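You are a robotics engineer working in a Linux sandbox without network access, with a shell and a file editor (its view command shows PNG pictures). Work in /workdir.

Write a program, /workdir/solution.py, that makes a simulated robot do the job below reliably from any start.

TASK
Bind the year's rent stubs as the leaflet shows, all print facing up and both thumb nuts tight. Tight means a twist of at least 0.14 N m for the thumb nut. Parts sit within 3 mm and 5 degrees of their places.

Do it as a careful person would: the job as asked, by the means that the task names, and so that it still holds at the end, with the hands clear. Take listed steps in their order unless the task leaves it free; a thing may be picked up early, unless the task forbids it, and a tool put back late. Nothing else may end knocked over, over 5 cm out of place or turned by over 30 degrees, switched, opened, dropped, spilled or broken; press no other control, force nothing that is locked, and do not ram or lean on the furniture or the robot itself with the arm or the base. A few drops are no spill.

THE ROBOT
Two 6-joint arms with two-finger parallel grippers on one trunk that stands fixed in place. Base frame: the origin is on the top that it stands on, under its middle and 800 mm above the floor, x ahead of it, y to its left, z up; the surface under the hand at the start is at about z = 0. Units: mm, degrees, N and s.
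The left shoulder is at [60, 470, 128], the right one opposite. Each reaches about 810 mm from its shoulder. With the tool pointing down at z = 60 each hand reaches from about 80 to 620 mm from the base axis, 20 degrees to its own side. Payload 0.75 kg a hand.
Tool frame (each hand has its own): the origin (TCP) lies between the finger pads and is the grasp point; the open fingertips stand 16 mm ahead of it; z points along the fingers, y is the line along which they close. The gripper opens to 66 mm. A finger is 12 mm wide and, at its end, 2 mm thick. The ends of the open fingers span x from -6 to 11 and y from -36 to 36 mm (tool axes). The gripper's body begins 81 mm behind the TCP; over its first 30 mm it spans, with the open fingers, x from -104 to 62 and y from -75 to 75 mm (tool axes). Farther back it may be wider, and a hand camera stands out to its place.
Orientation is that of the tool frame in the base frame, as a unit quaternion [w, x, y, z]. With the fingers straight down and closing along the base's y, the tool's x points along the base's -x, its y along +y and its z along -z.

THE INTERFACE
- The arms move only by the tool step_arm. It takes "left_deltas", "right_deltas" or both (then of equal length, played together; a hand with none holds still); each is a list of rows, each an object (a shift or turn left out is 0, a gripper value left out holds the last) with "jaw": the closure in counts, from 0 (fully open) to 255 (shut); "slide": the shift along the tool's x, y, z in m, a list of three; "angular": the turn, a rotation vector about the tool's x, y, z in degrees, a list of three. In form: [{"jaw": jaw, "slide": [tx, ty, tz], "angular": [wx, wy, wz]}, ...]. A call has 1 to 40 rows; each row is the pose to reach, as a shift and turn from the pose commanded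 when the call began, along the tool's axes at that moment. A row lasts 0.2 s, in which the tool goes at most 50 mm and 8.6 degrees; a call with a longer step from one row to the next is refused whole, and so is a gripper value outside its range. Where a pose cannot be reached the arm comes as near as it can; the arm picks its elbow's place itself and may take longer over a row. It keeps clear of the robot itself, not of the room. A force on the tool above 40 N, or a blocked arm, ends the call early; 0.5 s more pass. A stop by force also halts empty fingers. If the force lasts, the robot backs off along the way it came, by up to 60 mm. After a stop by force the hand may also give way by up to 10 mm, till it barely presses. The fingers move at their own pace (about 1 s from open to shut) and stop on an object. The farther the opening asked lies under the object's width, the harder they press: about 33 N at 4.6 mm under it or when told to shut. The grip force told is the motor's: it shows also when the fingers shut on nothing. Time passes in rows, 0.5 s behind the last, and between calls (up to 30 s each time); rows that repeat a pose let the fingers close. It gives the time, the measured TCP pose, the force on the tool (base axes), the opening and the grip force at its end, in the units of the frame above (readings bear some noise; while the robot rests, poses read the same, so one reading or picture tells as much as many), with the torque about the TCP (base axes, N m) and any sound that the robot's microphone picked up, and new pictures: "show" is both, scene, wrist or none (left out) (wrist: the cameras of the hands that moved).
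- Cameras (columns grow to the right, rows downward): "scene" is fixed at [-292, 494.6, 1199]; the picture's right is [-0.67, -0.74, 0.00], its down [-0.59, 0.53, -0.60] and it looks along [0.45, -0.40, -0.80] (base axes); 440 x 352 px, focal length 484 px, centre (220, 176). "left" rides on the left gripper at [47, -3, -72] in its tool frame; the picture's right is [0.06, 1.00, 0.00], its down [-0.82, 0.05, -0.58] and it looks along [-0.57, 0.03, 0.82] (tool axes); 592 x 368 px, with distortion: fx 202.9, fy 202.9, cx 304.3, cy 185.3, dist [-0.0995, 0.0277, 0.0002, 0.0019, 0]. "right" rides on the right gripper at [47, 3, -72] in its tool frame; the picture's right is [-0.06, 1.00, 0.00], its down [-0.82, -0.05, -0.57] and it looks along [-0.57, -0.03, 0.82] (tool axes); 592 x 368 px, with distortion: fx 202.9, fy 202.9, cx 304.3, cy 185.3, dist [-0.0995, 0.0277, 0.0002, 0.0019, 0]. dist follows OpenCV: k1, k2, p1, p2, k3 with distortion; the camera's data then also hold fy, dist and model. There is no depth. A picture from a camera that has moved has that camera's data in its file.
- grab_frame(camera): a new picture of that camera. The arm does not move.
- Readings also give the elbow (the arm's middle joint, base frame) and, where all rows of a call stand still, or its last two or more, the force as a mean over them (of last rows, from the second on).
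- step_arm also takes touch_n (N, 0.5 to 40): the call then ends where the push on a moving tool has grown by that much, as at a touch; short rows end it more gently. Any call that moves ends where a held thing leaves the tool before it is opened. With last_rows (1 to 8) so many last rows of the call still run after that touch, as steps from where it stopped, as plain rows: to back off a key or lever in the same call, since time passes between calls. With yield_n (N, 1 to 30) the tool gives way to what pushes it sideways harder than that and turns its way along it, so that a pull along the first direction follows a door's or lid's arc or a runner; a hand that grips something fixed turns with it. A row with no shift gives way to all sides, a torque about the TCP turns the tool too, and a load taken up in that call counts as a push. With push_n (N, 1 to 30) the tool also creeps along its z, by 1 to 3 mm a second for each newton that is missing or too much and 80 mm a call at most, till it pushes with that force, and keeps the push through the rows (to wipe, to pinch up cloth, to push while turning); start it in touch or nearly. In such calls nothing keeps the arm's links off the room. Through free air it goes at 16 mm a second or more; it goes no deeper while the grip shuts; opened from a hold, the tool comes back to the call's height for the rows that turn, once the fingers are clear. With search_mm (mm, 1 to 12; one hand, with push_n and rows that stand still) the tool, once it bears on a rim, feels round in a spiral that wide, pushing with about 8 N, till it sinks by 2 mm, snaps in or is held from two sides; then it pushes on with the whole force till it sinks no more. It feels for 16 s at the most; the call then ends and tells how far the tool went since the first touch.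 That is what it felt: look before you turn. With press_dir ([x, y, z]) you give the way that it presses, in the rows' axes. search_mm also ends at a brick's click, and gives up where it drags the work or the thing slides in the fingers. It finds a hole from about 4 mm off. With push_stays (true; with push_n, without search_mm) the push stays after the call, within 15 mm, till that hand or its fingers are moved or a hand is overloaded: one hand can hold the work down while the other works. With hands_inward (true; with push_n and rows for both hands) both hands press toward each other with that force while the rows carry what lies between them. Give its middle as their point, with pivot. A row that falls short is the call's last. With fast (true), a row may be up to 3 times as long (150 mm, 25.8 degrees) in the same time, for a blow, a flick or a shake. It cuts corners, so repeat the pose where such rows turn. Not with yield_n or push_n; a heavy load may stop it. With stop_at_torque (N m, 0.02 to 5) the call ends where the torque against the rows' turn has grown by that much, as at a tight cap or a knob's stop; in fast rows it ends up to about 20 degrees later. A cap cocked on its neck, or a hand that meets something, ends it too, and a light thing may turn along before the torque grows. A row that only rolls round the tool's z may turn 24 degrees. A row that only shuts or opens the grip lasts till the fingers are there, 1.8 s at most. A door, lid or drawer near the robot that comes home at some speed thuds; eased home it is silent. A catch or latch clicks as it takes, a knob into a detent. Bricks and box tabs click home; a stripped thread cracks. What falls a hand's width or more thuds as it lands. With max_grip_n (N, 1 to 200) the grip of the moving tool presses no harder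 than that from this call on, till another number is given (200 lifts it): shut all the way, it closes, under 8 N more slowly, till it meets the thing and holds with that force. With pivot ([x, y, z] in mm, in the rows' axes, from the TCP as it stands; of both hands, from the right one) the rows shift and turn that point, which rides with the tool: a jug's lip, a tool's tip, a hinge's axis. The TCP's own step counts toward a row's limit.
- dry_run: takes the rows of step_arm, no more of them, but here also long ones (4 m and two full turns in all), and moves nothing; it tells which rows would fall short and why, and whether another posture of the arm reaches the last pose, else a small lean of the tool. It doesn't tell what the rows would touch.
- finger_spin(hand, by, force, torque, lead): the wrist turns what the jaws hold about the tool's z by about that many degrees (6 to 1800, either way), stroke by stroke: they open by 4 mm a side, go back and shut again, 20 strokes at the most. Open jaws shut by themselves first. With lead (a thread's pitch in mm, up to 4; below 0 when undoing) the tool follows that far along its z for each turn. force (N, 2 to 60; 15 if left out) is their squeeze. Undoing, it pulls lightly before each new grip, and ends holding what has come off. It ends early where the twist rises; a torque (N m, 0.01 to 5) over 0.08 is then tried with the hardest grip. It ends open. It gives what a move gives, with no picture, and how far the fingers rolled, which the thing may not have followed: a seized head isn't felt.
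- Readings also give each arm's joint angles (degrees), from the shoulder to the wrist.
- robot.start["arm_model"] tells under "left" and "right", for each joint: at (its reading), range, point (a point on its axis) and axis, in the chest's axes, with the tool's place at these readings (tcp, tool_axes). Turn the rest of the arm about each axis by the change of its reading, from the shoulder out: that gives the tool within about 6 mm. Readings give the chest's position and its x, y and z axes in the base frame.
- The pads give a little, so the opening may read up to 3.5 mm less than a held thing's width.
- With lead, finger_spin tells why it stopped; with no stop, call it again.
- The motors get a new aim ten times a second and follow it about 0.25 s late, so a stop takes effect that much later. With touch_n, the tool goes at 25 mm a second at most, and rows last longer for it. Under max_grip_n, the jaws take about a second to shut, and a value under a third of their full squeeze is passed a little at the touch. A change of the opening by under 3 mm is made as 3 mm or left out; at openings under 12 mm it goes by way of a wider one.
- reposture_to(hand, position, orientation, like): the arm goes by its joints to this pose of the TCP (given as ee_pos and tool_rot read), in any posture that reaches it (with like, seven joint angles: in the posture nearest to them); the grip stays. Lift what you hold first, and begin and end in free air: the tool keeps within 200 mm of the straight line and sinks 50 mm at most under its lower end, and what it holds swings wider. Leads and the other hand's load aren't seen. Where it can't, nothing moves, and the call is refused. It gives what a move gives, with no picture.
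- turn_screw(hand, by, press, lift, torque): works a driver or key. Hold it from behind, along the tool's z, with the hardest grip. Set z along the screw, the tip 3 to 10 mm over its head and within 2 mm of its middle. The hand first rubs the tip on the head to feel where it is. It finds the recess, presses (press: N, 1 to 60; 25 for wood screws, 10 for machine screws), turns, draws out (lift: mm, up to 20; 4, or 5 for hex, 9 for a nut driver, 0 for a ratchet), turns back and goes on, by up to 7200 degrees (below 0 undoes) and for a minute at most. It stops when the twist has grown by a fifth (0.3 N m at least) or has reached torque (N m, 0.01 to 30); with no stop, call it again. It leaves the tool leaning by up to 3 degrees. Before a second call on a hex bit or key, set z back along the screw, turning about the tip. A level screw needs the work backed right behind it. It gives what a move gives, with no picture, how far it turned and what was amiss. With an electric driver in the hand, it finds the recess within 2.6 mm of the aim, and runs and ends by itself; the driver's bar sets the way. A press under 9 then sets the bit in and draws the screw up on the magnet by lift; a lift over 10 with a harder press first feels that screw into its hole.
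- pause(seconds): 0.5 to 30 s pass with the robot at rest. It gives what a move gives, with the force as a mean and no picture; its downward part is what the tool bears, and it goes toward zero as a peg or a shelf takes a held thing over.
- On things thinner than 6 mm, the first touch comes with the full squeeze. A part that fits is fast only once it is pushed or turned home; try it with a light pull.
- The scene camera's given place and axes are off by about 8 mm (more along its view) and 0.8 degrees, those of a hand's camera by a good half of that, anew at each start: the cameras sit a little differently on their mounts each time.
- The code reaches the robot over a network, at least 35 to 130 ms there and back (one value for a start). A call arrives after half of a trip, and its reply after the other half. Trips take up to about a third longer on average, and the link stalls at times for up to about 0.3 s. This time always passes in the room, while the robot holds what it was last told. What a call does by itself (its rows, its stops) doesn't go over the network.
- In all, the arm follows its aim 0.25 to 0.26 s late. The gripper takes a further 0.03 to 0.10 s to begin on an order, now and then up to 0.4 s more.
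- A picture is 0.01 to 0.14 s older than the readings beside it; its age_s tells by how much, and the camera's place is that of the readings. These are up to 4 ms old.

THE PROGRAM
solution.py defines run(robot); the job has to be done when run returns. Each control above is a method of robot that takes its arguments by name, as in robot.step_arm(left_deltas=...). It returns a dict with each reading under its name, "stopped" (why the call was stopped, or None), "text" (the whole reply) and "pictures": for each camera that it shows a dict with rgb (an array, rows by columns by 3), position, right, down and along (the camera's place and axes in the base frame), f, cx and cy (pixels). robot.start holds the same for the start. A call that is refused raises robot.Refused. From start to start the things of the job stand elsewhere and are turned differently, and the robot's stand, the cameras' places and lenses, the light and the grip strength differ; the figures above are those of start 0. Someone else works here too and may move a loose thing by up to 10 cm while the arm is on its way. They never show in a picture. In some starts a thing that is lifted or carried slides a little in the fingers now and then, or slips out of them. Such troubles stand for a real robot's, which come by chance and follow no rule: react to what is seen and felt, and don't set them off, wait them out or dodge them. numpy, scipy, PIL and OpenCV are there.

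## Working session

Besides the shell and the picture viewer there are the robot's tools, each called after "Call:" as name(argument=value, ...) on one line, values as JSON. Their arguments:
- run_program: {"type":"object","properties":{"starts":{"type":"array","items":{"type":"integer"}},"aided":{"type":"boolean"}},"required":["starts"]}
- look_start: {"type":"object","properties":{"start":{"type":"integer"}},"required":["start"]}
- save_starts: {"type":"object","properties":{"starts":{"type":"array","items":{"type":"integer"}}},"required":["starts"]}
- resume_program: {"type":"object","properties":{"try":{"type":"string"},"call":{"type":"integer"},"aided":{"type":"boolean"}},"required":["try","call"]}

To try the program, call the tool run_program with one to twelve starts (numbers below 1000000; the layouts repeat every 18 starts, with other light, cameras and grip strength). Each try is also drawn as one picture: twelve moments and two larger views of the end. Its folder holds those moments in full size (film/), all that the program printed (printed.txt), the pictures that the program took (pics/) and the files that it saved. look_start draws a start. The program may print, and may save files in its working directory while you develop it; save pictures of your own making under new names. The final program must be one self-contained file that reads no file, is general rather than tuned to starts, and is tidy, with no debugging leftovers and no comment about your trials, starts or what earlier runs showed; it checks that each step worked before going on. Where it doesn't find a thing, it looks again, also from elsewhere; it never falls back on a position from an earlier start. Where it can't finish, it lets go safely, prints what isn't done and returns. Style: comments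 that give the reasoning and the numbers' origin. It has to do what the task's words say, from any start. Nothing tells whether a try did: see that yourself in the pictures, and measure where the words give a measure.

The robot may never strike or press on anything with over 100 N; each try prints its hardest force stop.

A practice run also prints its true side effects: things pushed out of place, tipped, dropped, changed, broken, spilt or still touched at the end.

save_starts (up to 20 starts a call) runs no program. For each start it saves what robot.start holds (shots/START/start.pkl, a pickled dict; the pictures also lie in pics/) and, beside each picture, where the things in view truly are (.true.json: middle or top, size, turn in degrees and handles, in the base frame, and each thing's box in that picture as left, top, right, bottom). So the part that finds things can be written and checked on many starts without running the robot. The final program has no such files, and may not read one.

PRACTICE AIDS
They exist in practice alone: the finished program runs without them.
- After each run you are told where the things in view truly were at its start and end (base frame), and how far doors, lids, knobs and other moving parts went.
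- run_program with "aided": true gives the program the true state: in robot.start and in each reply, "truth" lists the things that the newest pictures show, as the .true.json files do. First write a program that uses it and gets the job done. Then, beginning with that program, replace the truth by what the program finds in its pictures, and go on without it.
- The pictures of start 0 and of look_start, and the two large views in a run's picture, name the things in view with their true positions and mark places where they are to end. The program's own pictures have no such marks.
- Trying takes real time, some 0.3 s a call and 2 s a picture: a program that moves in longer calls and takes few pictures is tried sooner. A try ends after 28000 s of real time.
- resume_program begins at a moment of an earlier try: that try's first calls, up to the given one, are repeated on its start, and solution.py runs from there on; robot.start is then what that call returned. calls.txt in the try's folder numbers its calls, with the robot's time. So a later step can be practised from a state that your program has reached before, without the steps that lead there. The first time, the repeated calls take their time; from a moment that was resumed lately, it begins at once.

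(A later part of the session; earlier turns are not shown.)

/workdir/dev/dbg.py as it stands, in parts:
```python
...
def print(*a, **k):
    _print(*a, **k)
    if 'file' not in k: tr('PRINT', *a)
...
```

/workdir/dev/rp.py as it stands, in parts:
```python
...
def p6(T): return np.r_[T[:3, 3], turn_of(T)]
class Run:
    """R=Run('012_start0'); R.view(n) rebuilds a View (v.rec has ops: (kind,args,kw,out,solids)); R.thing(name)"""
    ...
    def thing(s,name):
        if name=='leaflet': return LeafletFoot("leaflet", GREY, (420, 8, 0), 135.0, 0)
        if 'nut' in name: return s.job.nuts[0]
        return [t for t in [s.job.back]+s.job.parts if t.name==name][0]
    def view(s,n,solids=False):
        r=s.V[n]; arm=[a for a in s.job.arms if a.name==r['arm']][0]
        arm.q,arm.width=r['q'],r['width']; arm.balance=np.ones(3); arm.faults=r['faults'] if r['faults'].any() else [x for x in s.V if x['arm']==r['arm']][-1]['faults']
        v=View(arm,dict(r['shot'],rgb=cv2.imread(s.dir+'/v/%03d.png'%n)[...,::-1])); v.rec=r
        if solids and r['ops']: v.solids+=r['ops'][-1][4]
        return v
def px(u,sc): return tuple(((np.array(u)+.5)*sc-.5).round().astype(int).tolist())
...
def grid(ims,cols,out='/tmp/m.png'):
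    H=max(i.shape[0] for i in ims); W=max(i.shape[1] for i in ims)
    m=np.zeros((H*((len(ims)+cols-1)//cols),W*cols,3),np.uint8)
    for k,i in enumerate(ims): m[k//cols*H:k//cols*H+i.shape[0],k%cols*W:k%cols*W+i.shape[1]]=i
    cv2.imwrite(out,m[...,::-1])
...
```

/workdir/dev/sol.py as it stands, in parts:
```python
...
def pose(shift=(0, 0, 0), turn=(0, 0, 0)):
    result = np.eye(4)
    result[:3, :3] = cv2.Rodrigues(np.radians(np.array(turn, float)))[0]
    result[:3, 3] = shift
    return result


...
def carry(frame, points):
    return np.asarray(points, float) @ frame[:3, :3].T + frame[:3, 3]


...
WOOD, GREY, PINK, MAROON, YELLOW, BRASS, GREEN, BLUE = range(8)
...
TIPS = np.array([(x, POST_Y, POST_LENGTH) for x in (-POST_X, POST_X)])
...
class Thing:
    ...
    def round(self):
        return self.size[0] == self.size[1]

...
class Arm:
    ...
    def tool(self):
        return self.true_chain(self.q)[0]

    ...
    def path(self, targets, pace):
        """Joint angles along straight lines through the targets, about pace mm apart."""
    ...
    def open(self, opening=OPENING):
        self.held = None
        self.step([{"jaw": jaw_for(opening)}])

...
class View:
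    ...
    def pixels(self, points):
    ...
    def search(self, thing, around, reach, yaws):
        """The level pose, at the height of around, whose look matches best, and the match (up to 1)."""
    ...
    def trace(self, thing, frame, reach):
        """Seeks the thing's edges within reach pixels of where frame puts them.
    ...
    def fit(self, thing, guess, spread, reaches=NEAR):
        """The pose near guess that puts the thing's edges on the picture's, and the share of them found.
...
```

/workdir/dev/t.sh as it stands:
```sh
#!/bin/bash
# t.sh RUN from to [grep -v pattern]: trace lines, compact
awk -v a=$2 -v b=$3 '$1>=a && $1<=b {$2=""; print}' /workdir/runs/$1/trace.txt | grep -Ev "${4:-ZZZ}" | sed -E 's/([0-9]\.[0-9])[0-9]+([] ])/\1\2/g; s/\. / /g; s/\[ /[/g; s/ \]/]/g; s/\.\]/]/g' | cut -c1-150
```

```bash
cd /workdir && dev/t.sh 039_start24 306 431 "CHOICE|move" | head -120
```

```text
306  == add ['clamp bar']
306  == take ['left', 'clamp bar']
306  == find ['left', 'clamp bar']
308  v85 search clamp bar [200.1 53.6 -96] match 0.50
308  v85 search clamp bar [236 354 -96] match 0.89
310  SPOT v86 clamp bar True [236.7 354.5 20.1] yaw -93 tilt [0 0] share 1.00
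314  shut 13.3 19.3
316  v87 fit clamp bar z 50.9 d [0.0 0.1 -0.7 -0.1 -1.2 -0.2] share 0.98
316  == thread ['left', 'clamp bar', <itertools.cycle object at 0x7fac82ac84c0>]
318  v88 fit clamp bar z 103.0 d [0.0 0.1 0.6 0.0 1.3 0.3] share 0.63
318  v88 posts [0.4 0.0 -0.3] [0.7 0.7]
324  v89 fit clamp bar z 75.3 d [-0.2 -0.0 0.3 -0 -0.3 -0.3] share 0.92
324  SUNK clamp bar 3.5
326  v90 fit clamp bar z 75.2 d [-0.2 -0.0 0.1 -0.0 -0.0 -0.0] share 0.98
326  SUNK clamp bar 3.5
329  v91 fit clamp bar z 102.2 d [-0.0 0.1 -0.5 -0.0 0.2 0.4] share 0.62
329  v91 posts [1.7 -0.1 0.0] [0.7 0.7]
334  v92 fit clamp bar z 76.5 d [0.0 -0.1 0.7 -0.0 -0.3 -0.4] share 0.97
334  SUNK clamp bar 2.4
336  v93 fit clamp bar z 75.1 d [-0.1 0 0.0 -0.2 -0.1 0] share 0.94
336  SUNK clamp bar 3.5
339  v94 fit clamp bar z 104.0 d [-0 0.1 -0.6 -0.0 0.3 0.3] share 0.61
339  v94 posts [2.4 -0.2 -0.1] [0.7 0.7]
343  v95 fit clamp bar z 77.0 d [0.0 -0.0 0.6 -0.1 -0.4 -0.4] share 0.94
343  SUNK clamp bar 1.6
345  v96 fit clamp bar z 75.3 d [0.1 0 0.0 0.0 0.1 -0.0] share 0.95
345  SUNK clamp bar 3.5
348  v97 fit clamp bar z 102.9 d [-0.0 0.0 -0.6 -0.0 0.6 0.4] share 0.65
348  v97 posts [3.3 0.1 0.2] [0.7 0.7]
352  v98 fit clamp bar z 79.1 d [-0.1 -0.1 0.7 0.2 -0.2 -0.4] share 0.95
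352  SUNK clamp bar -0.2
355  v99 fit clamp bar z 106.0 d [0.5 0.1 -0.3 -0.0 -0.0 0.4] share 0.63
355  v99 posts [0.8 -0.0 0.2] [0.7 0.7]
360  v100 fit clamp bar z 78.8 d [0.1 -0.1 -0.4 0.0 -0.2 -0.4] share 0.94
360  SUNK clamp bar -0.2
363  v101 fit clamp bar z 102.9 d [-0.0 0.1 0.0 0.0 0.8 0.4] share 0.65
363  v101 fit clamp bar z 103.2 d [1.2 0.1 0.3 0.0 0.0 0.3] share 0.71
363  v101 posts [2.2 -1.2 -0.1] [0.7 0.7]
367  v102 fit clamp bar z 76.7 d [-1.4 -0.0 0.3 0.0 0.1 -0.3] share 0.94
367  SUNK clamp bar 2.3
369  v103 fit clamp bar z 75.3 d [-0.5 -0.0 0.2 0.0 -0.0 0] share 0.93
369  SUNK clamp bar 3.6
372  v104 fit clamp bar z 104.9 d [-0.0 0.1 -0.4 -0.0 0.1 0.4] share 0.58
372  v104 fit clamp bar z 104.9 d [0.8 0.1 -0.4 -0.0 -0.2 0.3] share 0.60
372  v104 posts [1.4 0.6 0.0] [0.7 0.7]
376  v105 fit clamp bar z 76.8 d [-0.7 -0.0 0.4 0.1 0.2 -0.3] share 0.85
376  SUNK clamp bar 2.2
378  v106 fit clamp bar z 75.2 d [-0.0 0.0 -0.0 -0.0 -0.0 -0.0] share 0.93
378  SUNK clamp bar 3.6
381  v107 fit clamp bar z 104.6 d [-0.0 0.0 -0.4 -0.0 0.3 0.3] share 0.68
381  v107 fit clamp bar z 105.0 d [1.6 0.0 -0.1 -0.0 -0.0 0.3] share 0.65
381  v107 posts [3.0 -0.8 0.0] [0.7 0.7]
385  v108 fit clamp bar z 76.6 d [0.1 -0.0 0.3 -0.0 -0.5 -0.3] share 0.95
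385  SUNK clamp bar 1.9
387  v109 fit clamp bar z 75.4 d [-0.1 0 0.0 -0.0 -0.0 -0.0] share 0.90
387  SUNK clamp bar 3.1
390  v110 fit clamp bar z 105.1 d [-0.0 0.0 -0.7 -0.0 0.2 0.3] share 0.66
390  v110 fit clamp bar z 105.5 d [1.2 0.0 -0.2 -0 -0.0 0.3] share 0.62
390  v110 posts [2.7 0.4 0.0] [0.7 0.7]
393  v111 fit clamp bar z 78.9 d [0.0 -0.1 0.4 0 -0.5 -0.4] share 0.92
393  SUNK clamp bar -0.3
396  v112 fit clamp bar z 104.1 d [-0.0 0.1 -0.3 -0.0 0.7 0.4] share 0.69
396  v112 fit clamp bar z 104.3 d [1.7 0.1 -0.2 -0.0 0.0 0.3] share 0.67
396  v112 posts [1.1 -1.0 0.2] [0.7 0.7]
400  v113 fit clamp bar z 76.0 d [-0.0 -0.1 0.6 0.0 -0.5 -0.4] share 0.95
400  SUNK clamp bar 2.4
402  v114 fit clamp bar z 75.3 d [-0.2 -0.0 -0.0 -0.2 -0.2 -0.0] share 0.92
402  SUNK clamp bar 3.2
403  == put_back ['left']
406  == find ['left', 'clamp bar']
408  v115 search clamp bar [209.5 30.7 -78] match 0.25
408  v115 search clamp bar [234.7 360.5 -96] match 0.74
408  == take ['left', 'clamp bar']
410  SPOT v116 clamp bar True [235.6 354.7 20.0] yaw -93 tilt [0 -0] share 1.00
414  shut 13.3 19.7
416  v117 fit clamp bar z 50.8 d [0.0 0.2 -0.5 -0.1 -1.3 -0.2] share 0.98
416  == thread ['left', 'clamp bar', <itertools.cycle object at 0x7fac82ac84c0>]
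418  v118 fit clamp bar z 102.3 d [0.0 0.1 0.6 0.0 1.8 0.4] share 0.63
418  v118 fit clamp bar z 102.7 d [1.6 0.0 0.9 0.0 1.2 0.3] share 0.67
418  v118 posts [0.3 0.8 -0.3] [0.7 0.7]
423  v119 fit clamp bar z 75.3 d [-0.0 -0.0 -1.3 -0.0 0.4 -0.4] share 0.81
423  v119 fit clamp bar z 75.1 d [-1.6 -0.0 -1.5 -0.0 0.7 -0.3] share 0.94
423  SUNK clamp bar 3.6
425  v120 fit clamp bar z 71.8 d [-0.5 -0.0 0.1 -0.0 -0.1 -0.0] share 0.89
425  SUNK clamp bar 7.1
430  INPLACE clamp bar 1
431  == add ['right thumb nut']
431  == take ['left', 'right thumb nut']
431  == find ['left', 'right thumb nut']
```

```bash
cd /workdir && dev/t.sh 039_start24 310 347 "CHOICE|fit"; echo; dev/t.sh 039_start24 411 430 "CHOICE|fit"; python - <<'E'
import sys; sys.path.insert(0,'dev')
from rp import *
R=Run('039_start24')
for n in (89,90,93,119,120): print(n, p6(R.V[n]['grip']))
grid([cv2.resize(R.view(n).rgb[0:368,150:450],None,fx=1.3,fy=1.3,interpolation=cv2.INTER_CUBIC) for n in (89,90,120)],3)
E
```

```text
310  SPOT v86 clamp bar True [236.7 354.5 20.1] yaw -93 tilt [0 0] share 1.00
312  move l [237 355 41] err [1.3 -0.1 0.5 0.0 0.0 0.2] F [2.0, -1.3, 3.4] w 24.5
313  move l [237 355 29] err [1.4 -0.3 -0.0 0.1 0.1 0.2] F [1.6, -0.5, 3.0] w 24.5
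314  shut 13.3 19.3
315  move l [237 355 59] err [-0.1 -0.8 0.1 0.1 -0.0 0.2] F [-0.2, 2.3, -5.3] w 13.3
316  == thread ['left', 'clamp bar', <itertools.cycle object at 0x7fac82ac84c0>]
317  move l [149 101 113] err [-1.6 1.6 -2.7 0.2 0.0 -0.2] F [0.1, 2.6, -0.2] w 13.3
318  v88 posts [0.4 0.0 -0.3] [0.7 0.7]
319  move l [219 41 91] err [0.8 -0.7 2.2 -0.4 -0.2 0.3] F [0.7, -1.7, 2.9] w 13.3
320  move l [219 41 90] err [0.0 -0.9 1.6 -0.3 0.0 0.0] F [0.9, -1.7, 2.1] w 13.3
321  move l [219 41 90] err [0.7 -0.5 0.9 -0.2 -0.0 0.0] F [0.9, -0.3, 2.1] w 13.3
322  move l [219 41 90] err [0.7 -0.4 0.6 -0.1 -0.0 0.0] F [1.4, -1.8, 2.3] w 13.3
323  move l [219 41 82] err [-0.0 -0.1 -0.0 -0.0 -0.0 0.0] F [1.1, -1.8, 3.5] w 13.3
324  SUNK clamp bar 3.5
325  move l [219 40 78] err [-0.0 -0.1 4.0 -0.3 -0.1 0.0] F [-0.7, 0.8, 7.2] w 13.3
326  SUNK clamp bar 3.5
327  move l [219 40 94] err [0.2 0.8 -3.6 0.3 -0.0 0.1] F [0.3, 0.5, -5.8] w 13.3
328  move l [150 102 113] err [-1.0 -0.1 -3.5 0.2 0.1 -0.2] F [0.3, -4.3, 1.4] w 13.3
329  v91 posts [1.7 -0.1 0.0] [0.7 0.7]
330  move l [219 41 91] err [0.9 -0 1.7 -0.2 -0.1 -0.0] F [1.4, -2.0, 2.5] w 13.3
331  move l [219 41 90] err [0.7 -0.3 0.9 -0.2 -0.1 0.3] F [0.3, -0.9, 2.2] w 13.3
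332  move l [219 41 90] err [0.2 0.4 -0.9 0.2 -0.0 0.1] F [-1.2, 4.6, -0.6] w 13.3
333  move l [219 41 82] err [-0.0 -0.2 0.7 0.1 0.0 -0.2] F [0.9, -1.4, 1.7] w 13.3
334  SUNK clamp bar 2.4
335  move l [219 41 78] err [0.0 -0.7 4.0 -0.4 -0.1 -0.1] F [1.5, -1.7, 11.9] w 13.3
336  SUNK clamp bar 3.5
337  move l [219 41 94] err [-0.1 0.3 -3.7 0.2 0.1 -0.1] F [0.9, 0.4, -4.5] w 13.3
338  move l [150 103 113] err [-0.3 0.0 -1.7 0.3 -0.0 -0.0] F [0.9, -2.9, 2.0] w 13.3
339  v94 posts [2.4 -0.2 -0.1] [0.7 0.7]
340  move l [219 42 91] err [0.5 -0.3 1.5 -0.0 -0.1 -0.0] F [0.3, -1.2, 2.7] w 13.3
341  move l [219 42 90] err [0 -0.1 1.1 -0.0 -0.0 0.0] F [-0.5, -0.8, 2.3] w 13.3
342  move l [219 42 82] err [0.4 -0.8 1.4 -0.1 -0.0 0.0] F [0.4, -0.4, 2.6] w 13.3
343  SUNK clamp bar 1.6
344  move l [219 42 78] err [0.7 -0.9 4.2 -0.4 -0.1 0.0] F [1.2, -1.4, 9.9] w 13.3
345  SUNK clamp bar 3.5
346  move l [219 42 94] err [-0.3 0.1 -4.2 0.2 0.1 -0.1] F [-0.4, -0.1, -5.1] w 13.3
347  move l [150 104 113] err [-0.2 0.1 -2.7 0.2 0.1 -0.2] F [1.5, -2.2, -0.2] w 13.3

412  move l [236 355 41] err [0.6 -0.1 -0.6 -0.1 0.1 -0.0] F [2.8, 1.1, 3.1] w 24.1
413  move l [236 355 29] err [0 -0.0 -1.0 -0.0 0.2 0.0] F [1.3, 0.3, 3.8] w 24.1
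414  shut 13.3 19.7
415  move l [236 355 59] err [0.1 -0.3 0.1 -0 0.0 0.1] F [-2.0, -1.5, -5.4] w 13.3
416  == thread ['left', 'clamp bar', <itertools.cycle object at 0x7fac82ac84c0>]
417  move l [148 101 113] err [-0.5 3.1 -3.4 0.6 -0.0 -0.0] F [-0.2, 1.7, -0.1] w 13.3
418  v118 posts [0.3 0.8 -0.3] [0.7 0.7]
419  move l [219 43 91] err [0.4 -0.8 1.4 -0.3 -0.2 -0.0] F [1.0, -2.1, 1.8] w 13.3
420  move l [219 43 90] err [-1.0 0.6 -0.4 0.0 0.2 0.0] F [-0.3, 2.0, 1.2] w 13.3
421  move l [219 43 90] err [0.7 -0.4 0.4 -0.0 -0.1 0.0] F [-3.0, 8.3, -2.0] w 13.3
422  move l [219 43 82] err [0.2 -0.8 1.6 -0.3 -0.1 0.0] F [1.1, -1.7, 3.2] w 13.3
423  SUNK clamp bar 3.6
424  move l [219 41 79] err [0.1 -0.7 0.7 0.0 -0.0 0.1] F [-0.2, -0.5, 2.2] w 13.3
425  SUNK clamp bar 7.1
426  move l [219 41 79] err [-0.2 -0.2 -0.2 0.0 0.0 -0.2] F [-0.3, 1.0, 0.1] w 13.3
428  move l [220 40 120] err [-0.0 0.2 -3.5 0.2 0.0 0.0] F [0.1, 1.1, -4.4] w 22.1
429  move l [220 41 115] err [-0.4 -0.4 0.8 0.0 -0.0 0.1] F [0.7, -2.2, 1.9] w 65.6
430  INPLACE clamp bar 1
89 [ -0.18   0.31   7.28   0.1  179.92  -0.13]
90 [ -0.05   0.22   6.9   -0.48 179.62  -0.03]
93 [ -0.01   0.23   6.64  -0.47 179.81   0.45]
119 [ -1.28   0.29   6.85   0.08 179.69   0.27]
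120 [   0.4     0.25    8.44    0.53 -179.54   -0.31]
```

View /tmp/m.png

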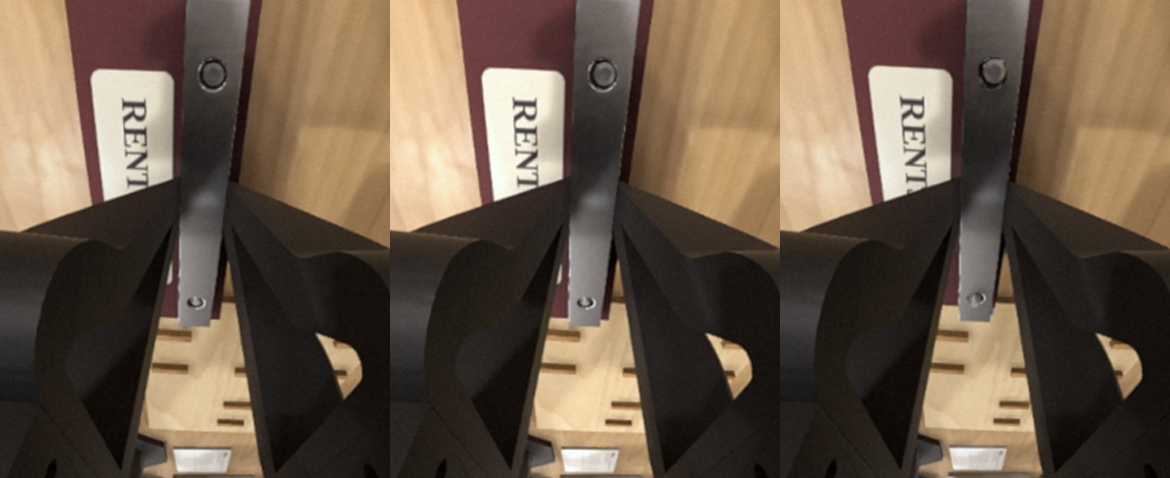

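```bash
cd /workdir && python - <<'E'
import sys; sys.path.insert(0,'dev')
from rp import *
R=Run('039_start24')
for c in (322,323,325,333,335,342,344,351,359,366,368,375,377,384,386,392,399,401,422,424,426):
    r=R.L[c][2]; print(c,r['left_ee_pos'],r['left_force'],r['left_ft_torque'])
def z(n,box,sc):
    a,b,c,d=box; return cv2.resize(R.view(n).rgb[a:b,c:d],None,fx=sc,fy=sc,interpolation=cv2.INTER_CUBIC)
ns=(89,90,93,96,98,119,120)
grid([z(n,(35,80,290,335),4) for n in ns]+[z(n,(215,245,285,315),6) for n in ns],7)
E
ls runs/039_start24 runs/039_start24/film
```

```text
322 [219.8, 45.3, 87.7] [1.4, -1.8, 2.3] [0.02, 0.06, 0.08]
323 [219.0, 45.7, 79.0] [1.1, -1.8, 3.5] [0.09, 0.07, 0.03]
325 [219.1, 45.5, 78.7] [-0.7, 0.8, 7.2] [0.11, 0.09, -0.08]
333 [219.1, 45.9, 79.9] [0.9, -1.4, 1.7] [0.14, 0.01, -0.03]
335 [219.3, 45.6, 78.4] [1.5, -1.7, 11.9] [0.15, 0.17, -0.15]
342 [219.6, 46.5, 80.5] [0.4, -0.4, 2.6] [0.06, 0.12, 0.07]
344 [219.9, 46.5, 78.7] [1.2, -1.4, 9.9] [0.14, 0.16, -0.13]
351 [219.6, 44.7, 82.4] [1.2, -2.0, 7.4] [0.11, 0.11, 0.12]
359 [221.4, 46.2, 82.9] [0.7, -2.3, 9.8] [0.25, 0.06, 0.02]
366 [218.9, 47.0, 80.3] [1.9, -1.8, 2.6] [0.07, 0.09, -0.08]
368 [219.1, 46.4, 78.6] [-0.3, 2.6, 7.8] [0.16, -0.05, -0.09]
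375 [219.9, 46.8, 80.1] [-0.1, -1.8, 1.2] [0.06, 0.07, 0.11]
377 [219.8, 46.6, 78.6] [-0.2, -0.7, 9.6] [0.15, 0.1, -0.26]
384 [218.8, 47.3, 80.0] [-0.4, -2.0, 3.0] [0.1, -0.02, 0.06]
386 [219.6, 46.6, 78.7] [-0.8, 4.1, 5.0] [-0.01, 0.07, -0.06]
392 [220.5, 45.0, 82.4] [1.6, -3.7, 9.9] [0.22, 0.07, -0.13]
399 [218.7, 45.5, 79.3] [1.1, -1.4, 2.6] [0.08, 0.07, -0.04]
401 [218.8, 45.6, 78.7] [-2.7, 12.3, 3.8] [-0.13, 0.06, -0.19]
422 [219.6, 47.1, 80.3] [1.1, -1.7, 3.2] [0.03, 0.07, 0.02]
424 [219.4, 45.7, 76.9] [-0.2, -0.5, 2.2] [0.05, -0.03, -0.11]
426 [219.0, 45.6, 75.4] [-0.3, 1.0, 0.1] [0.01, -0.06, 0.04]
runs/039_start24:
calls.txt
film
film.png
log.pkl
pics
printed.txt
solution.py
trace.txt
v

runs/039_start24/film:
00_0s.png
01_41s.png
02_79s.png
03_134s.png
04_191s.png
05_269s.png
06_340s.png
07_468s.png
08_650s.png
09_802s.png
10_940s.png
11_1069s.png
```

View /tmp/m.png

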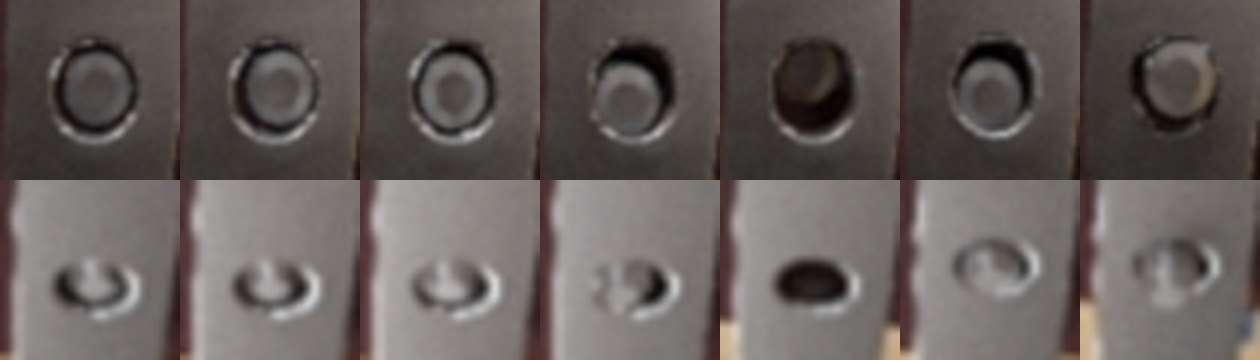

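```bash
cd /workdir && python - <<'E'
import sys; sys.path.insert(0,'dev')
from rp import *
R=Run('039_start24')
cover=R.thing('cover')
x0,x1,y0,y1=cover.labels[0]
label=Thing("label", GREY, (x1 - x0, y1 - y0, 0), 0, 0)
for n in [83,84,88,89,90,91,93,94,97,99,101,104,107,110,112,113,114,118,119,120,121]:
    v=R.view(n,True); B=v.rec['back']
    g=B@pose((0,(y0+y1)/2,57.4))
    f,s=v.fit(label,g,(5,5,6,3,3,3),(22,10,5,2))
    print(n,v.rec['call'],v.rec['by'],p6(inv(g)@f),'%.2f'%s, 'z %.1f'%f[2,3], v.tool[2,3].round(1))
E
dev/t.sh 039_start24 284 306 "CHOICE"
```

```text
83 300 regard<engage [-0.67  0.73  8.62 -0.24  0.42 -0.29] 0.97 z 72.0 83.9
84 305 confirm<new [-1.18  0.44  1.11 -0.64 -3.55 -0.35] 1.00 z 64.5 117.0
88 318 regard<thread [-0.56  0.7   1.75  0.14 -3.96 -0.29] 1.00 z 65.1 110.3
89 324 regard<engage [-0.34  0.79  0.02 -0.01 -2.05 -0.48] 1.00 z 63.4 82.2
90 326 regard<engage [-0.23  0.94 -0.26  0.02 -2.24 -0.6 ] 1.00 z 63.1 81.9
91 329 regard<thread [ 0.99  0.65  1.55  0.08 -3.94 -0.05] 1.00 z 65.0 109.5
93 336 regard<engage [ 0.89  0.68 -0.52  0.03 -2.36 -0.68] 1.00 z 62.9 81.7
94 339 regard<thread [ 1.95  0.57  1.81 -0.   -3.93 -0.14] 1.00 z 65.2 111.3
97 348 regard<thread [ 2.88  0.79  1.84  0.12 -3.98  0.17] 1.00 z 65.2 110.3
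99 355 regard<thread [ 0.24  0.76  1.87 -0.08 -3.97  0.03] 1.00 z 65.3 113.0
101 363 regard<thread [ 1.55 -0.6   2.03  0.07 -4.08 -0.21] 1.00 z 65.4 110.4
104 372 regard<thread [ 0.99  1.41  2.01  0.12 -3.98 -0.18] 1.00 z 65.4 111.9
107 381 regard<thread [ 2.54 -0.23  2.11 -0.14 -3.95 -0.03] 1.00 z 65.5 111.7
110 390 regard<thread [ 2.36  1.26  1.73  0.07 -3.92  0.04] 1.00 z 65.1 112.3
112 396 regard<thread [ 0.5  -0.44  1.97  0.07 -4.01  0.09] 1.00 z 65.4 111.3
113 400 regard<engage [-1.3   1.71 -0.17 -0.   -2.14 -0.56] 1.00 z 63.2 82.6
114 402 regard<engage [-1.52  1.81 -0.29  0.02 -2.21 -0.66] 1.00 z 63.1 82.0
118 418 regard<thread [-0.25  1.62  1.58  0.15 -3.91 -0.21] 1.00 z 65.0 109.6
119 423 regard<engage [ 0.28  0.72 -0.19 -0.03 -1.94 -0.4 ] 1.00 z 63.2 83.5
120 425 regard<engage [ 0.46  0.44 -3.39  0.31 -0.42 -0.38] 1.00 z 60.0 80.1
121 430 confirm<new [ 0.53  0.48 -3.74  0.63 -0.26 -0.5 ] 1.00 z 59.7 115.8
284  v79 fit cover z 101.3 d [-0.0 0.0 -3.6 0.5 -1.4 -0.2] share 0.96
284  v79 posts [-0.4 -0.3 0.1] [0.4 0.5]
285  move r [204 40 95] err [-0.8 0.8 1.2 0.3 -0.1 0.1] F [0.7, 0.0, 1.5] w 51.0
286  move r [204 40 94] err [-1.6 -0.3 -1.3 -0.0 -0.0 0.1] F [-0.4, -0.1, 0.9] w 51.0
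287  move r [204 40 94] err [-0.1 -1.2 -0.5 -0.1 0.1 0.1] F [-3.9, -11.2, -1.3] w 51.0
288  move r [204 40 94] err [0.1 0.0 -0.0 0.0 0.0 0.1] F [-2.3, -12.2, -1.4] w 51.0
289  move r [204 40 86] err [0.6 1.7 4.7 0.5 -0.1 -0.3] F [1.6, 4.8, 11.4] w 51.0
290  v80 fit cover z 78.7 d [-0.0 -0.0 0.0 -0.1 -0.5 0.1] share 0.95
290  SUNK cover -0.8
291  move r [204 40 98] err [0.3 1.0 -3.6 -0.1 0.0 0.1] F [-0.2, 0.5, -4.5] w 51.0
292  move r [143 -15 113] err [1.0 1.2 -3.5 -0.0 -0.1 -0.1] F [0.4, 3.8, 2.1] w 51.0
293  v81 fit cover z 97.6 d [0.0 0.0 0.0 0.5 -0.0 -0.1] share 0.96
293  v81 posts [-0.7 -0.0 -0.0] [0.4 0.5]
294  move r [204 40 95] err [-0.6 0.4 1.2 -0.0 -0.0 0.4] F [-0.7, -2.5, 1.3] w 51.0
295  move r [204 40 94] err [-0.2 1.1 -0.1 0.1 -0.1 0.0] F [1.8, 12.0, 1.1] w 51.0
296  move r [204 40 94] err [-0.4 -0.2 -0.7 -0.2 -0.0 0.0] F [0.8, 6.6, -1.3] w 51.0
297  move r [204 40 86] err [0.1 0.4 1.5 0.3 0.0 0.2] F [-0.4, 2.7, 2.3] w 51.0
298  v82 fit cover z 75.5 d [0.0 -0.0 -0.0 -0.4 0.2 0.1] share 0.96
298  SUNK cover 2.2
299  move r [204 40 82] err [0.7 0.5 2.0 0.4 0.0 -0.3] F [1.2, 2.0, 2.6] w 51.0
300  v83 fit cover z 72.0 d [0.0 0.0 -0.0 -0.2 0.0 0.0] share 0.97
300  SUNK cover 5.7
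301  move r [204 40 76] err [0.3 0.8 2.2 0.4 -0.0 -0.0] F [0.7, 1.3, 5.1] w 51.0
303  move r [204 41 120] err [0.4 0.6 -1.4 -0.2 0.0 -0.2] F [-0.7, 1.0, -4.2] w 60.2
304  move r [219 39 115] err [1.7 0.1 2.0 0.3 -0.3 -0.2] F [-0.2, 0.7, 2.2] w 66.0
305  INPLACE cover 1
306  move r [220 -300 180] err [-0.2 0.9 1.8 0.3 -0.0 -0.0] F [2.6, 4.1, 1.1] w 66.0
306  == add ['clamp bar']
306  == take ['left', 'clamp bar']
306  == find ['left', 'clamp bar']
```

```bash
cd /workdir; dev/t.sh 039_start112 356 474 "CHOICE|fit (label|clamp|right)|search" | grep -v "move l \[2.. .* \(9[0-9]\|1[0-9][0-9]\)\] err" | head -70
```

```text
358  move l [220 23 82] err [0.9 -0.3 1.1 -0.0 -0.0 0.0] F [-0.2, -0.9, 2.5] w 13.1
359  SUNK clamp bar 2.4
360  move l [220 23 78] err [0.9 -0.6 -0.8 0.4 -0.0 0.0] F [4.1, -10.4, 0.2] w 13.1
361  SUNK clamp bar 9.0
362  move l [220 23 79] err [0.5 0.4 -0.4 0.1 0.1 0.1] F [-1.0, 2.9, -4.2] w 13.1
366  INPLACE clamp bar 1
367  == add ['right thumb nut']
367  == take ['left', 'right thumb nut']
367  == find ['left', 'right thumb nut']
368  move l [210 200 220] err [-0.0 -0.8 -0.4 -0.0 0.0 -0.1] F [-2.4, 5.3, -5.0] w 65.9
370  move l [204 146 72] err [0.0 -1.3 0.8 -0.2 -0.1 -0.6] F [1.4, -1.0, 3.6] w 65.9
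371  SPOT v103 right thumb nut True [203.7 184.2 22] yaw -90 tilt [0 -0] share 1.00
373  move l [204 184 43] err [0.9 -1.8 0.4 -0.1 0.0 -0.1] F [-0.7, -1.1, 3.5] w 31.7
374  move l [204 184 43] err [0.9 -1.1 0.4 0.0 -0.2 0.0] F [4.1, -5.5, -2.1] w 31.7
375  move l [204 184 27] err [0.5 -0.8 1.2 0.0 0 -0.0] F [-0.6, -0.6, 4.9] w 31.7
376  shut 21.1 17.6
377  move l [204 184 57] err [0.6 -0.3 -0.5 0.2 -0.0 0.1] F [1.5, -0.3, -4.8] w 21.1
378  == thread ['left', 'right thumb nut', <itertools.cycle object at 0x7fe9193383c0>]
385  SUNK right thumb nut 0.9
386  move l [224 -15 87] err [0.1 -1.9 6 -0.5 -0.1 0.1] F [0.6, -6.5, 11.4] w 21.1
387  SUNK right thumb nut 2.0
394  SUNK right thumb nut 1.9
395  move l [224 -14 87] err [0.3 -0.5 5.9 -0.4 -0.0 0.0] F [2.3, -3.6, 9.1] w 21.0
396  SUNK right thumb nut 2.0
403  SUNK right thumb nut 2.1
404  move l [224 -12 87] err [0.1 -1.4 5.7 -0.6 -0.3 0.1] F [1.3, -3.4, 8.2] w 21.0
405  SUNK right thumb nut 2.3
412  SUNK right thumb nut 2.4
413  move l [224 -15 87] err [0.2 -0.6 5.6 -0.4 -0.2 0.0] F [2.2, -7.1, 8.0] w 21.0
414  SUNK right thumb nut 2.3
423  SUNK right thumb nut 2.5
424  move l [225 -13 87] err [-0.8 0.1 3.8 0.0 0.1 -0.0] F [-1.3, 2.1, 9.6] w 20.8
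425  SUNK right thumb nut 4.2
432  SUNK right thumb nut 3.5
435  == put_back ['left']
436  move l [204 188 53] err [0.3 -0.3 0.6 0.0 0.0 0.0] F [-1.1, -1.7, 2.4] w 20.8
437  move l [204 188 30] err [0.2 -0.5 -0.9 -0.0 0.0 0.1] F [1.6, -0.5, 3.5] w 20.8
438  == find ['left', 'right thumb nut']
439  move l [184 184 220] err [0.0 0.3 1.2 -0.3 -0.1 -0.0] F [1.2, 0.5, -4.9] w 65.5
440  == take ['left', 'right thumb nut']
440  == right_up ['left', 'right thumb nut']
441  move l [202 283 72] err [0.8 -0.9 0.4 0.2 0.3 -0.2] F [-0.1, -0.5, 2.7] w 65.5
443  move l [202 200 72] err [0.6 -0.7 0.6 0.1 -0.0 -0.0] F [-0.4, -0.3, 3.4] w 65.5
444  REST v124 0 [200.7 239.2 19.3 0] from [201.7 238.2 17] 0.84
445  move l [202 200 72] err [-0.0 -0.7 1.4 -0.0 0.0 -0.2] F [-0.6, -0.7, 3.5] w 65.5
446  SPOT v126 right thumb nut True [200.5 239 22] yaw -90 tilt [0 0] share 1.00
448  move l [201 239 43] err [-0.2 0.4 -0.0 0.0 0.2 -0.0] F [-0.9, -1.1, 3.2] w 31.5
449  move l [201 239 27] err [-0.8 0.1 -0.3 -0.1 0.0 -0.0] F [1.4, -0.4, 4.4] w 31.5
450  shut 21.0 17.5
451  move l [201 239 57] err [1.2 -0.8 0.8 0.1 0.0 0.1] F [0.0, 0.4, -5.0] w 21.0
452  == thread ['left', 'right thumb nut', <itertools.cycle object at 0x7fe9193383c0>]
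458  SUNK right thumb nut 1.0
459  move l [223 -13 86] err [-0.2 -0.3 6.8 -0.4 -0.1 -0.0] F [0.7, -3.3, 9.2] w 21.0
460  SUNK right thumb nut 1.1
467  SUNK right thumb nut 2.0
468  move l [226 -15 86] err [0.1 -1.0 2.7 -0.2 -0.1 0.0] F [0.0, -1.1, 2.0] w 21.0
469  SUNK right thumb nut 5.2
473  INPLACE right thumb nut 1
474  == add ['left thumb nut']
474  == take ['left', 'left thumb nut']
474  == find ['left', 'left thumb nut']
```

```bash
cd /workdir && dev/t.sh 039_start112 378 397 "CHOICE"; dev/t.sh 039_start112 415 433 "CHOICE|move"; dev/t.sh 039_start112 452 500 "CHOICE|move"; python - <<'E'
import sys; sys.path.insert(0,'dev')
from rp import *
R=Run('039_start112')
ns=[n for n,x in enumerate(R.V) if 378<=x['call']<=500 and x['by']=='regard<engage']
def z(n,box,sc):
    a,b,c,d=box; v=R.view(n); im=cv2.resize(v.rgb[a:b,c:d],None,fx=sc,fy=sc,interpolation=cv2.INTER_CUBIC)
    for u in v.pixels(carry(v.rec['back'],TIPS)): cv2.drawMarker(im,px(u-(c,a),sc),(0,255,0),cv2.MARKER_CROSS,7)
    cv2.putText(im,'c%d'%v.rec['call'],(2,12),0,.45,(255,255,0)); return im
grid([z(n,(110,210,260,350),2.2) for n in ns],6)
E
```

```text
378  v104 fit right thumb nut z 51.3 d [2.2 0.0 0 0.0 -0.1 0] share 0.91
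378  == thread ['left', 'right thumb nut', <itertools.cycle object at 0x7fe9193383c0>]
379  move l [221 23 115] err [-1.5 2.6 -1.2 0.5 0.3 -0.2] F [-2.2, 6.5, -1.3] w 21.1
380  v105 fit right thumb nut z 108.0 d [-0.1 0.0 0 0.0 -0.1 -0] share 0.89
380  v105 search cover [205.6 22.9 -83.6] match 0.35
380  v105 fit label z 59.4 d [2.1 -0.9 0 -0.0 0 0.4] share 1.00
380  v105 fit clamp bar z 63.4 d [-0.1 0.3 0 0 -0 -0.3] share 0.91
381  move l [224 -15 100] err [0.0 -0.3 2.2 -0.2 -0.1 0.1] F [-0.1, 1.3, 1.7] w 21.1
382  move l [224 -15 99] err [0.0 -0.0 2.2 -0.1 -0.1 -0.2] F [-0.1, -0.1, 2.2] w 21.1
383  move l [224 -15 99] err [-0.3 -0.0 0.0 0.0 0.0 -0.1] F [-1.1, 1.3, 1.9] w 21.1
384  move l [224 -15 91] err [-0.1 -0.9 3.0 -0.1 -0.0 -0.1] F [2.2, -6.2, 8.9] w 21.0
385  v106 fit right thumb nut z 88.1 d [0.5 -0 0 -0 -0.1 -0] share 0.80
385  SUNK right thumb nut 0.9
386  move l [224 -15 87] err [0.1 -1.9 6 -0.5 -0.1 0.1] F [0.6, -6.5, 11.4] w 21.1
387  v107 fit right thumb nut z 87.0 d [0.5 0.0 0 -0.1 0.1 0] share 0.74
387  SUNK right thumb nut 2.0
388  move l [224 -14 103] err [0.3 -0.9 -2.2 0.1 0.0 0.0] F [0.1, -0.4, -3.9] w 21.0
389  move l [220 23 115] err [2.2 -0.1 -6.0 0.7 0.1 0.1] F [2.1, -6.7, 1.2] w 21.0
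390  v108 fit right thumb nut z 103.3 d [-0.2 0.0 0 -0.1 0.1 0] share 0.85
390  v108 search cover [207.1 22.9 -80.4] match 0.34
390  v108 fit label z 59.4 d [1.3 -2.2 0 -0.0 0 -2.5] share 1.00
390  v108 fit clamp bar z 63.4 d [0.0 0.3 0 0 -0 -0.6] share 0.89
391  move l [224 -14 100] err [-0.4 -0.0 2.3 -0.2 -0.1 -0.0] F [0.3, -0.5, 2.6] w 21.0
392  move l [224 -14 99] err [-0.0 0.4 1.4 -0.0 -0.0 0.0] F [-3.7, 6.5, 0.3] w 21.0
393  move l [224 -14 91] err [0.1 0.4 2.1 -0.3 -0.1 0.0] F [-0.4, 1.0, 2.4] w 21.0
394  v109 fit right thumb nut z 87.1 d [0.2 -0.0 0 -0.1 0.1 0] share 0.71
394  SUNK right thumb nut 1.9
395  move l [224 -14 87] err [0.3 -0.5 5.9 -0.4 -0.0 0.0] F [2.3, -3.6, 9.1] w 21.0
396  v110 fit right thumb nut z 87.0 d [0.2 -0.0 0 -0.1 0.1 -0] share 0.71
396  SUNK right thumb nut 2.0
397  move l [224 -13 103] err [0.4 0.8 -3.9 0.1 0.0 0.1] F [0.3, 0.2, -4.1] w 21.0
417  v117 fit right thumb nut z 105.0 d [-0.1 0.1 0 -0.0 0.1 -0] share 0.80
417  v117 search cover [207.2 23.3 -80.2] match 0.35
417  v117 fit label z 59.4 d [1.8 -2.5 0 -0.0 0 -2.8] share 1.00
417  v117 fit clamp bar z 63.4 d [0.0 0.3 0 0 -0 -0.6] share 0.89
423  v118 fit right thumb nut z 86.5 d [0.3 -0.0 0 -0.0 0.1 -0] share 0.77
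423  SUNK right thumb nut 2.5
425  v119 fit right thumb nut z 84.8 d [0.6 -0.1 0 0.0 0.1 -0] share 0.76
425  SUNK right thumb nut 4.2
428  v120 fit right thumb nut z 100.5 d [-0.2 0.0 0 0.0 0.1 -0] share 0.85
428  v120 search cover [206.4 20.9 -83.3] match 0.34
428  v120 fit label z 59.4 d [0.0 -1.3 0 -0.0 0.0 0.1] share 1.00
428  v120 fit clamp bar z 63.4 d [-0.0 0.3 0 0 -0 -0.4] share 0.94
432  v121 fit right thumb nut z 85.6 d [0.1 -0.3 0 0.0 0.1 -0] share 0.76
432  SUNK right thumb nut 3.5
452  v127 fit right thumb nut z 53.9 d [2.3 -0 0 0.0 -0.1 -0] share 0.52
452  == thread ['left', 'right thumb nut', <itertools.cycle object at 0x7fe9193383c0>]
454  v128 fit right thumb nut z 110.0 d [-0.2 0.1 0 -0.0 -0.0 -0] share 0.86
454  v128 search cover [206.4 24.5 -80.4] match 0.35
454  v128 fit label z 59.4 d [3.5 -1.9 0 -0.0 0 -2.3] share 1.00
454  v128 fit clamp bar z 63.4 d [0.0 0.1 0 0 -0 -0.8] share 0.89
458  v129 fit right thumb nut z 88.0 d [0.1 -0.1 0 -0.0 -0.0 -0] share 0.77
458  SUNK right thumb nut 1.0
460  v130 fit right thumb nut z 87.9 d [0.0 0.0 0 -0.0 0.0 -0] share 0.82
460  SUNK right thumb nut 1.1
463  v131 fit right thumb nut z 104.1 d [-0.2 0.2 0 -0.1 0.0 -0] share 0.83
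463  v131 search cover [205.9 21.8 -83.1] match 0.35
463  v131 fit label z 59.4 d [1.4 -0.9 0 -0.0 0 -0.0] share 1.00
463  v131 fit clamp bar z 63.4 d [-0.1 0.4 0 0 -0 -0.3] share 0.90
467  v132 fit right thumb nut z 87.0 d [0.2 -0.0 0 -0.0 -0.0 0] share 0.71
467  SUNK right thumb nut 2.0
469  v133 fit right thumb nut z 83.8 d [-0.0 0.0 0 0.0 0 -0] share 0.77
469  SUNK right thumb nut 5.2
473  INPLACE right thumb nut 1
474  == add ['left thumb nut']
474  == take ['left', 'left thumb nut']
474  == find ['left', 'left thumb nut']
476  v135 search left thumb nut [226.7 -20.5 -90] match 0.47
476  v135 search left thumb nut [206 188 -90] match 0.87
476  == right_up ['left', 'left thumb nut']
480  REST v136 0 [204.5 187.5 18.9 0] from [206 188 17] 0.82
482  SPOT v138 left thumb nut True [204.4 187.5 22] yaw -90 tilt [-0 -0] share 1.00
486  shut 20.8 17.7
488  v139 fit left thumb nut z 51.3 d [2.0 0.1 0 -0.0 0.0 -0] share 0.91
488  == thread ['left', 'left thumb nut', <itertools.cycle object at 0x7fe9193603c0>]
490  v140 fit left thumb nut z 107.4 d [-0.0 0.0 0 0.0 -0.0 -0] share 0.52
490  v140 search cover [206.7 23.4 -80.3] match 0.35
490  v140 fit label z 59.4 d [2.5 -2.0 0 -0.0 0 -2.6] share 1.00
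490  v140 fit clamp bar z 63.4 d [-0.1 0.2 0 -0 0 -0.6] share 0.97
495  v141 fit left thumb nut z 84.7 d [-0.1 -0.2 0 0.0 -0.1 -0] share 0.91
495  SUNK left thumb nut 4.3
499  INPLACE left thumb nut 1
500  == tighten ['right thumb nut', 0]
500  == hold_down ['left']
```

View /tmp/m.png

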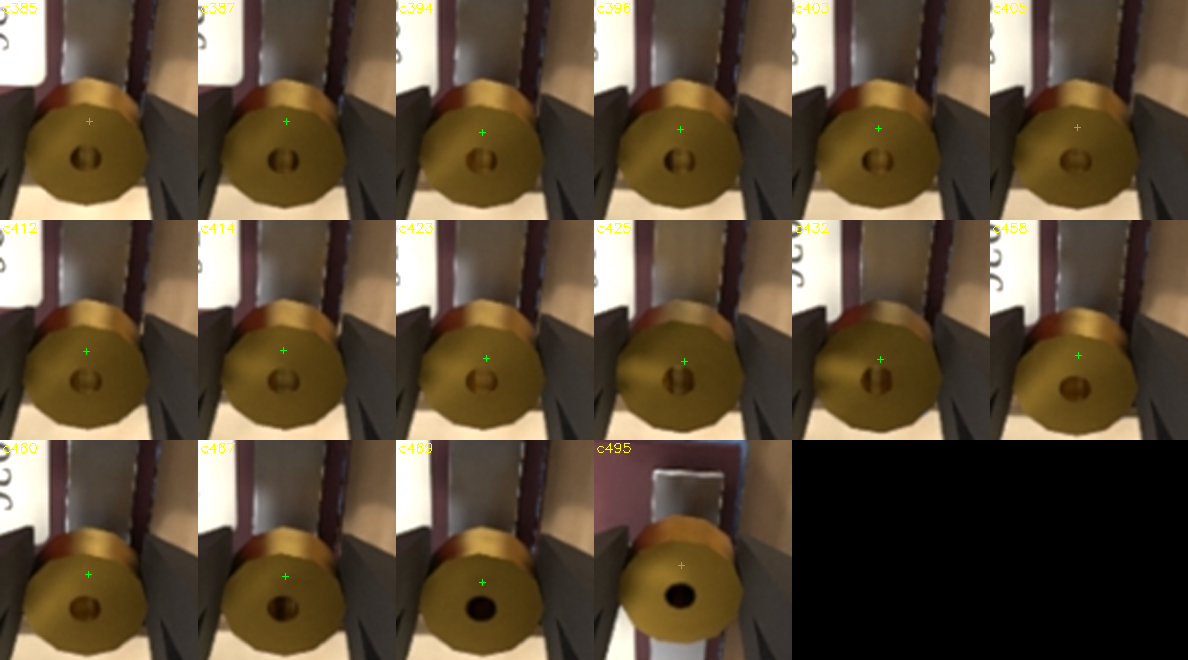

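```bash
cd /workdir && cat > dev/ns.py <<'E'
import sys,re,glob
for f in sorted(sum((glob.glob('/workdir/runs/%s*/trace.txt'%a) for a in sys.argv[1:]),[])):
    on=False; out=[]; first=False; zs=[]
    for l in open(f):
        m=re.search(r'SPOT v\d+ (clamp bar|blue stub block) True \[ *(\S+) +(\S+) +([\d.]+)',l)
        if m: zs.append(float(m.group(4))-19)
        if '== add' in l:
            on='nut' in l
            if on: out.append('|')
        if '== tighten' in l: on=False
        if not on: continue
        if ' shut ' in l: first=True
        elif first and 'fit' in l and 'nut' in l:
            d=re.search(r'd \[ *(\S+) +(\S+)',l); out.append('d(%.1f,%.1f)'%(float(d.group(1)),float(d.group(2)))); first=False
        elif 'fit label' in l: out.append('/')
        elif 'SUNK' in l: out.append(l.split()[-1])
    if out: print(f.split('/')[3],['%.1f'%z for z in zs[-2:]],' '.join(out))
E
python dev/ns.py 028 031 037 039
```

```text
028_start13 [] | d(0.3,0.7) 0.0 3.0 7.2 | d(0.1,0.8) 0.4 0.3 1.7 6.1
028_start14 [] | d(0.1,0.6) 0.2 2.5 7.1 | d(-0.2,0.6) 2.5 6.4
028_start4 [] | d(0.6,0.4) 2.6 7.5 | d(0.6,0.4) 1.1 6.4
031_start1 ['0.7', '0.7'] | d(-0.8,0.2) 1.6 1.7 1.8 1.9 1.5 1.8 -0.1 1.2 2.2 0.6 -1.7 -0.3 2.1 4.5 | d(-0.9,0.2) 3.5 4.3
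031_start2 ['-3.0', '0.1'] | d(-1.0,0.1) -1.7 1.8 4.8 | d(-1.0,0.1) -2.9 -2.6 -1.9 -1.4 -2.3 -2.4 -2.2 -2.2 -1.9 -1.9 d(-1.7,0.1) -1.9 -1.9 -1.8 -1.5 -1.3 3.2 5.6
031_start3 ['1.0', '1.5'] | d(-0.9,0.5) -1.4 1.4 4.9 | d(-1.0,0.5) -1.7 2.1 5.0
031_start5 ['-11.3', '-7.2'] | d(0.7,0.1) -2.0 -0.8 -1.4 2.3 5.1 | d(-0.3,0.2) -1.1 -1.2 -0.2 2.6 6.6
031_start6 ['42.6', '46.3'] | d(-0.3,0.8) d(-1.3,0.8) d(-1.0,0.8) d(-1.1,0.8) d(-2.3,0.9) d(-0.9,0.9)
031_start9 ['0.2', '0.5'] | d(0.4,-0.2) -2.6 -2.2 -1.7 1.3 4.8 | d(-1.2,-0.1) -3.2 -2.4 4.1
037_start18 ['2.0', '1.6'] | d(0.0,0.0) / -4.8 / 0.9 3.8 / 2.7 4.4 / / d(1.5,0.4) / 3.3 6.7 | d(-0.6,0.3) / -1.6 / -1.8 / -2.7 d(-0.1,0.2) d(-0.3,0.3) / 4.0
037_start28 ['-1.3', '-0.2'] | d(-0.3,0.7) / 1.1 0.3 / 7.6 | d(-0.6,0.7) / 3.6 7.3
037_start30 ['0.4', '-6.5'] | d(0.7,0.5) / 4.1 | d(-1.6,0.5) / 2.3 4.3
037_start33 ['-0.5', '0.4'] | d(-0.6,0.5) / 0.4 / 0.3 / 0.6 d(1.8,0.4) / 5.7 | d(-0.1,0.6) / -1.5 / -1.2 / -1.3 d(0.3,0.6) / 2.7 7.0
037_start34 ['1.9', '1.6'] | d(1.2,0.3) / 4.1 | d(0.5,0.3) / 1.1 5.3
037_start35 ['2.4', '2.2'] | d(3.2,0.6) / 5.2 | d(1.9,0.4) / 2.1 7.1
039_start101 ['-0.4', '0.0'] | d(1.3,0.4) / 4.1 | d(0.5,0.4) / 3.1 7.0
039_start112 ['52.1', '2.0'] | d(2.2,0.0) / 0.9 2.0 / 1.9 2.0 / 2.1 2.3 / 2.4 2.3 / 2.5 4.2 / 3.5 / d(2.3,-0.0) / 1.0 1.1 / 2.0 5.2 | d(2.0,0.1) / 4.3
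039_start19 ['1.4', '1.0'] | d(0.8,0.7) / 2.6 7.4 | d(1.5,0.7) / 1.1 5.0
039_start20 ['0.9', '0.6'] | d(1.1,0.4) / 0.6 / 0.4 / 0.6 / 3.2 7.4 | d(0.7,0.5) / 1.9 6.3 / /
039_start21 ['1.1', '0.9'] | d(0.2,0.6) / 2.6 7.4 | d(1.0,0.5) / 2.5 7.7 / /
039_start23 ['0.4', '0.3'] | d(2.5,0.5) / 2.2 6.0 | d(0.8,0.4) / 2.1 6.8
039_start24 ['1.2', '1.1'] | d(1.1,0.4) / 4.7 | d(1.1,0.2) / 2.1 6.2
```

```bash
cd /workdir && cat dev/x2.py | head -40; python - <<'E'
import pickle
L,V,S=pickle.load(open('/workdir/runs/039_start25/log.pkl','rb'))
print([(i,v[0],v[1]) for i,v in enumerate(S.values())])
L,V,S=pickle.load(open('/workdir/runs/039_start24/log.pkl','rb'))
print([(i,v[0],v[1]) for i,v in enumerate(S.values())])
E
grep -n "^ *184 " runs/039_start25/trace.txt; sed -n 183,188p runs/039_start25/calls.txt | cut -c1-200
```

```text
# induced drops
import random
_RNG = random.Random(); _DUE = {}; _DONE = set()
_oldregard = Job.regard
def _regard(job, arm):
    if arm.held.name not in _DONE and arm.held.name not in _DUE: _DUE[arm.held.name] = _RNG.uniform(0.15, 1.0)
    return _oldregard(job, arm)
Job.regard = _regard
_oldstep = Arm.step
def _step(arm, rows, **o):
    if arm.held and arm.held.name in _DUE and len(rows) > 5:
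        name = arm.held.name; k = max(1, int(_DUE.pop(name) * len(rows)) - 1); _DONE.add(name)
        rows = [dict(r) for r in (rows + [rows[-1]] * 2)[:k + 2]]; rows[k]['jaw'] = jaw_for(arm.held.size[1] + 6)
        tr('INDUCED left the tool', name, k)
        origin = arm._origin
        arm.call("step_arm", **{arm.name + "_deltas": rows})
        arm.aim, arm.aim_known = arm.aim_for(arm.q, 0), False
        raise Dropped
    return _oldstep(arm, rows, **o)
Arm.step = _step; Arm._origin = None
_oldadd = Job.add
def _add(job, part):
    t0 = len(LOG)
    try: _oldadd(job, part)
    except Stuck as e:
        print('FAILED', e); job.give_up(); part.pose = None; job.misses.clear()
Job.add = _add
Job.tighten = lambda *a: None
[(0, 'fetch_binder', 48), (1, 'add', 69), (2, 'add', 97), (3, 'add', 119), (4, 'add', 142), (5, 'add', 167), (6, 'add', 190)]
[(0, 'fetch_binder', 48), (1, 'add', 67), (2, 'add', 94), (3, 'add', 116), (4, 'add', 137), (5, 'add', 157), (6, 'add', 211), (7, 'add', 233), (8, 'add', 253), (9, 'add', 274), (10, 'add', 306), (11, 'add', 431), (12, 'add', 454), (13, 'tighten', 479), (14, 'tighten', 555), (15, 'tighten', 628)]
197: 184  301.3 TEXT step_arm left hand out of reach, approached as far as the arm can: row 1 (row 1: the arm can't take that pose from this posture; short by 0.0 mm and 3.0 degrees)
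183 299.5 s step_arm
184 301.3 s step_arm
185 302.9 s step_arm
186 304.2 s step_arm
187 305.0 s reposture_to
188 306.3 s step_arm
```

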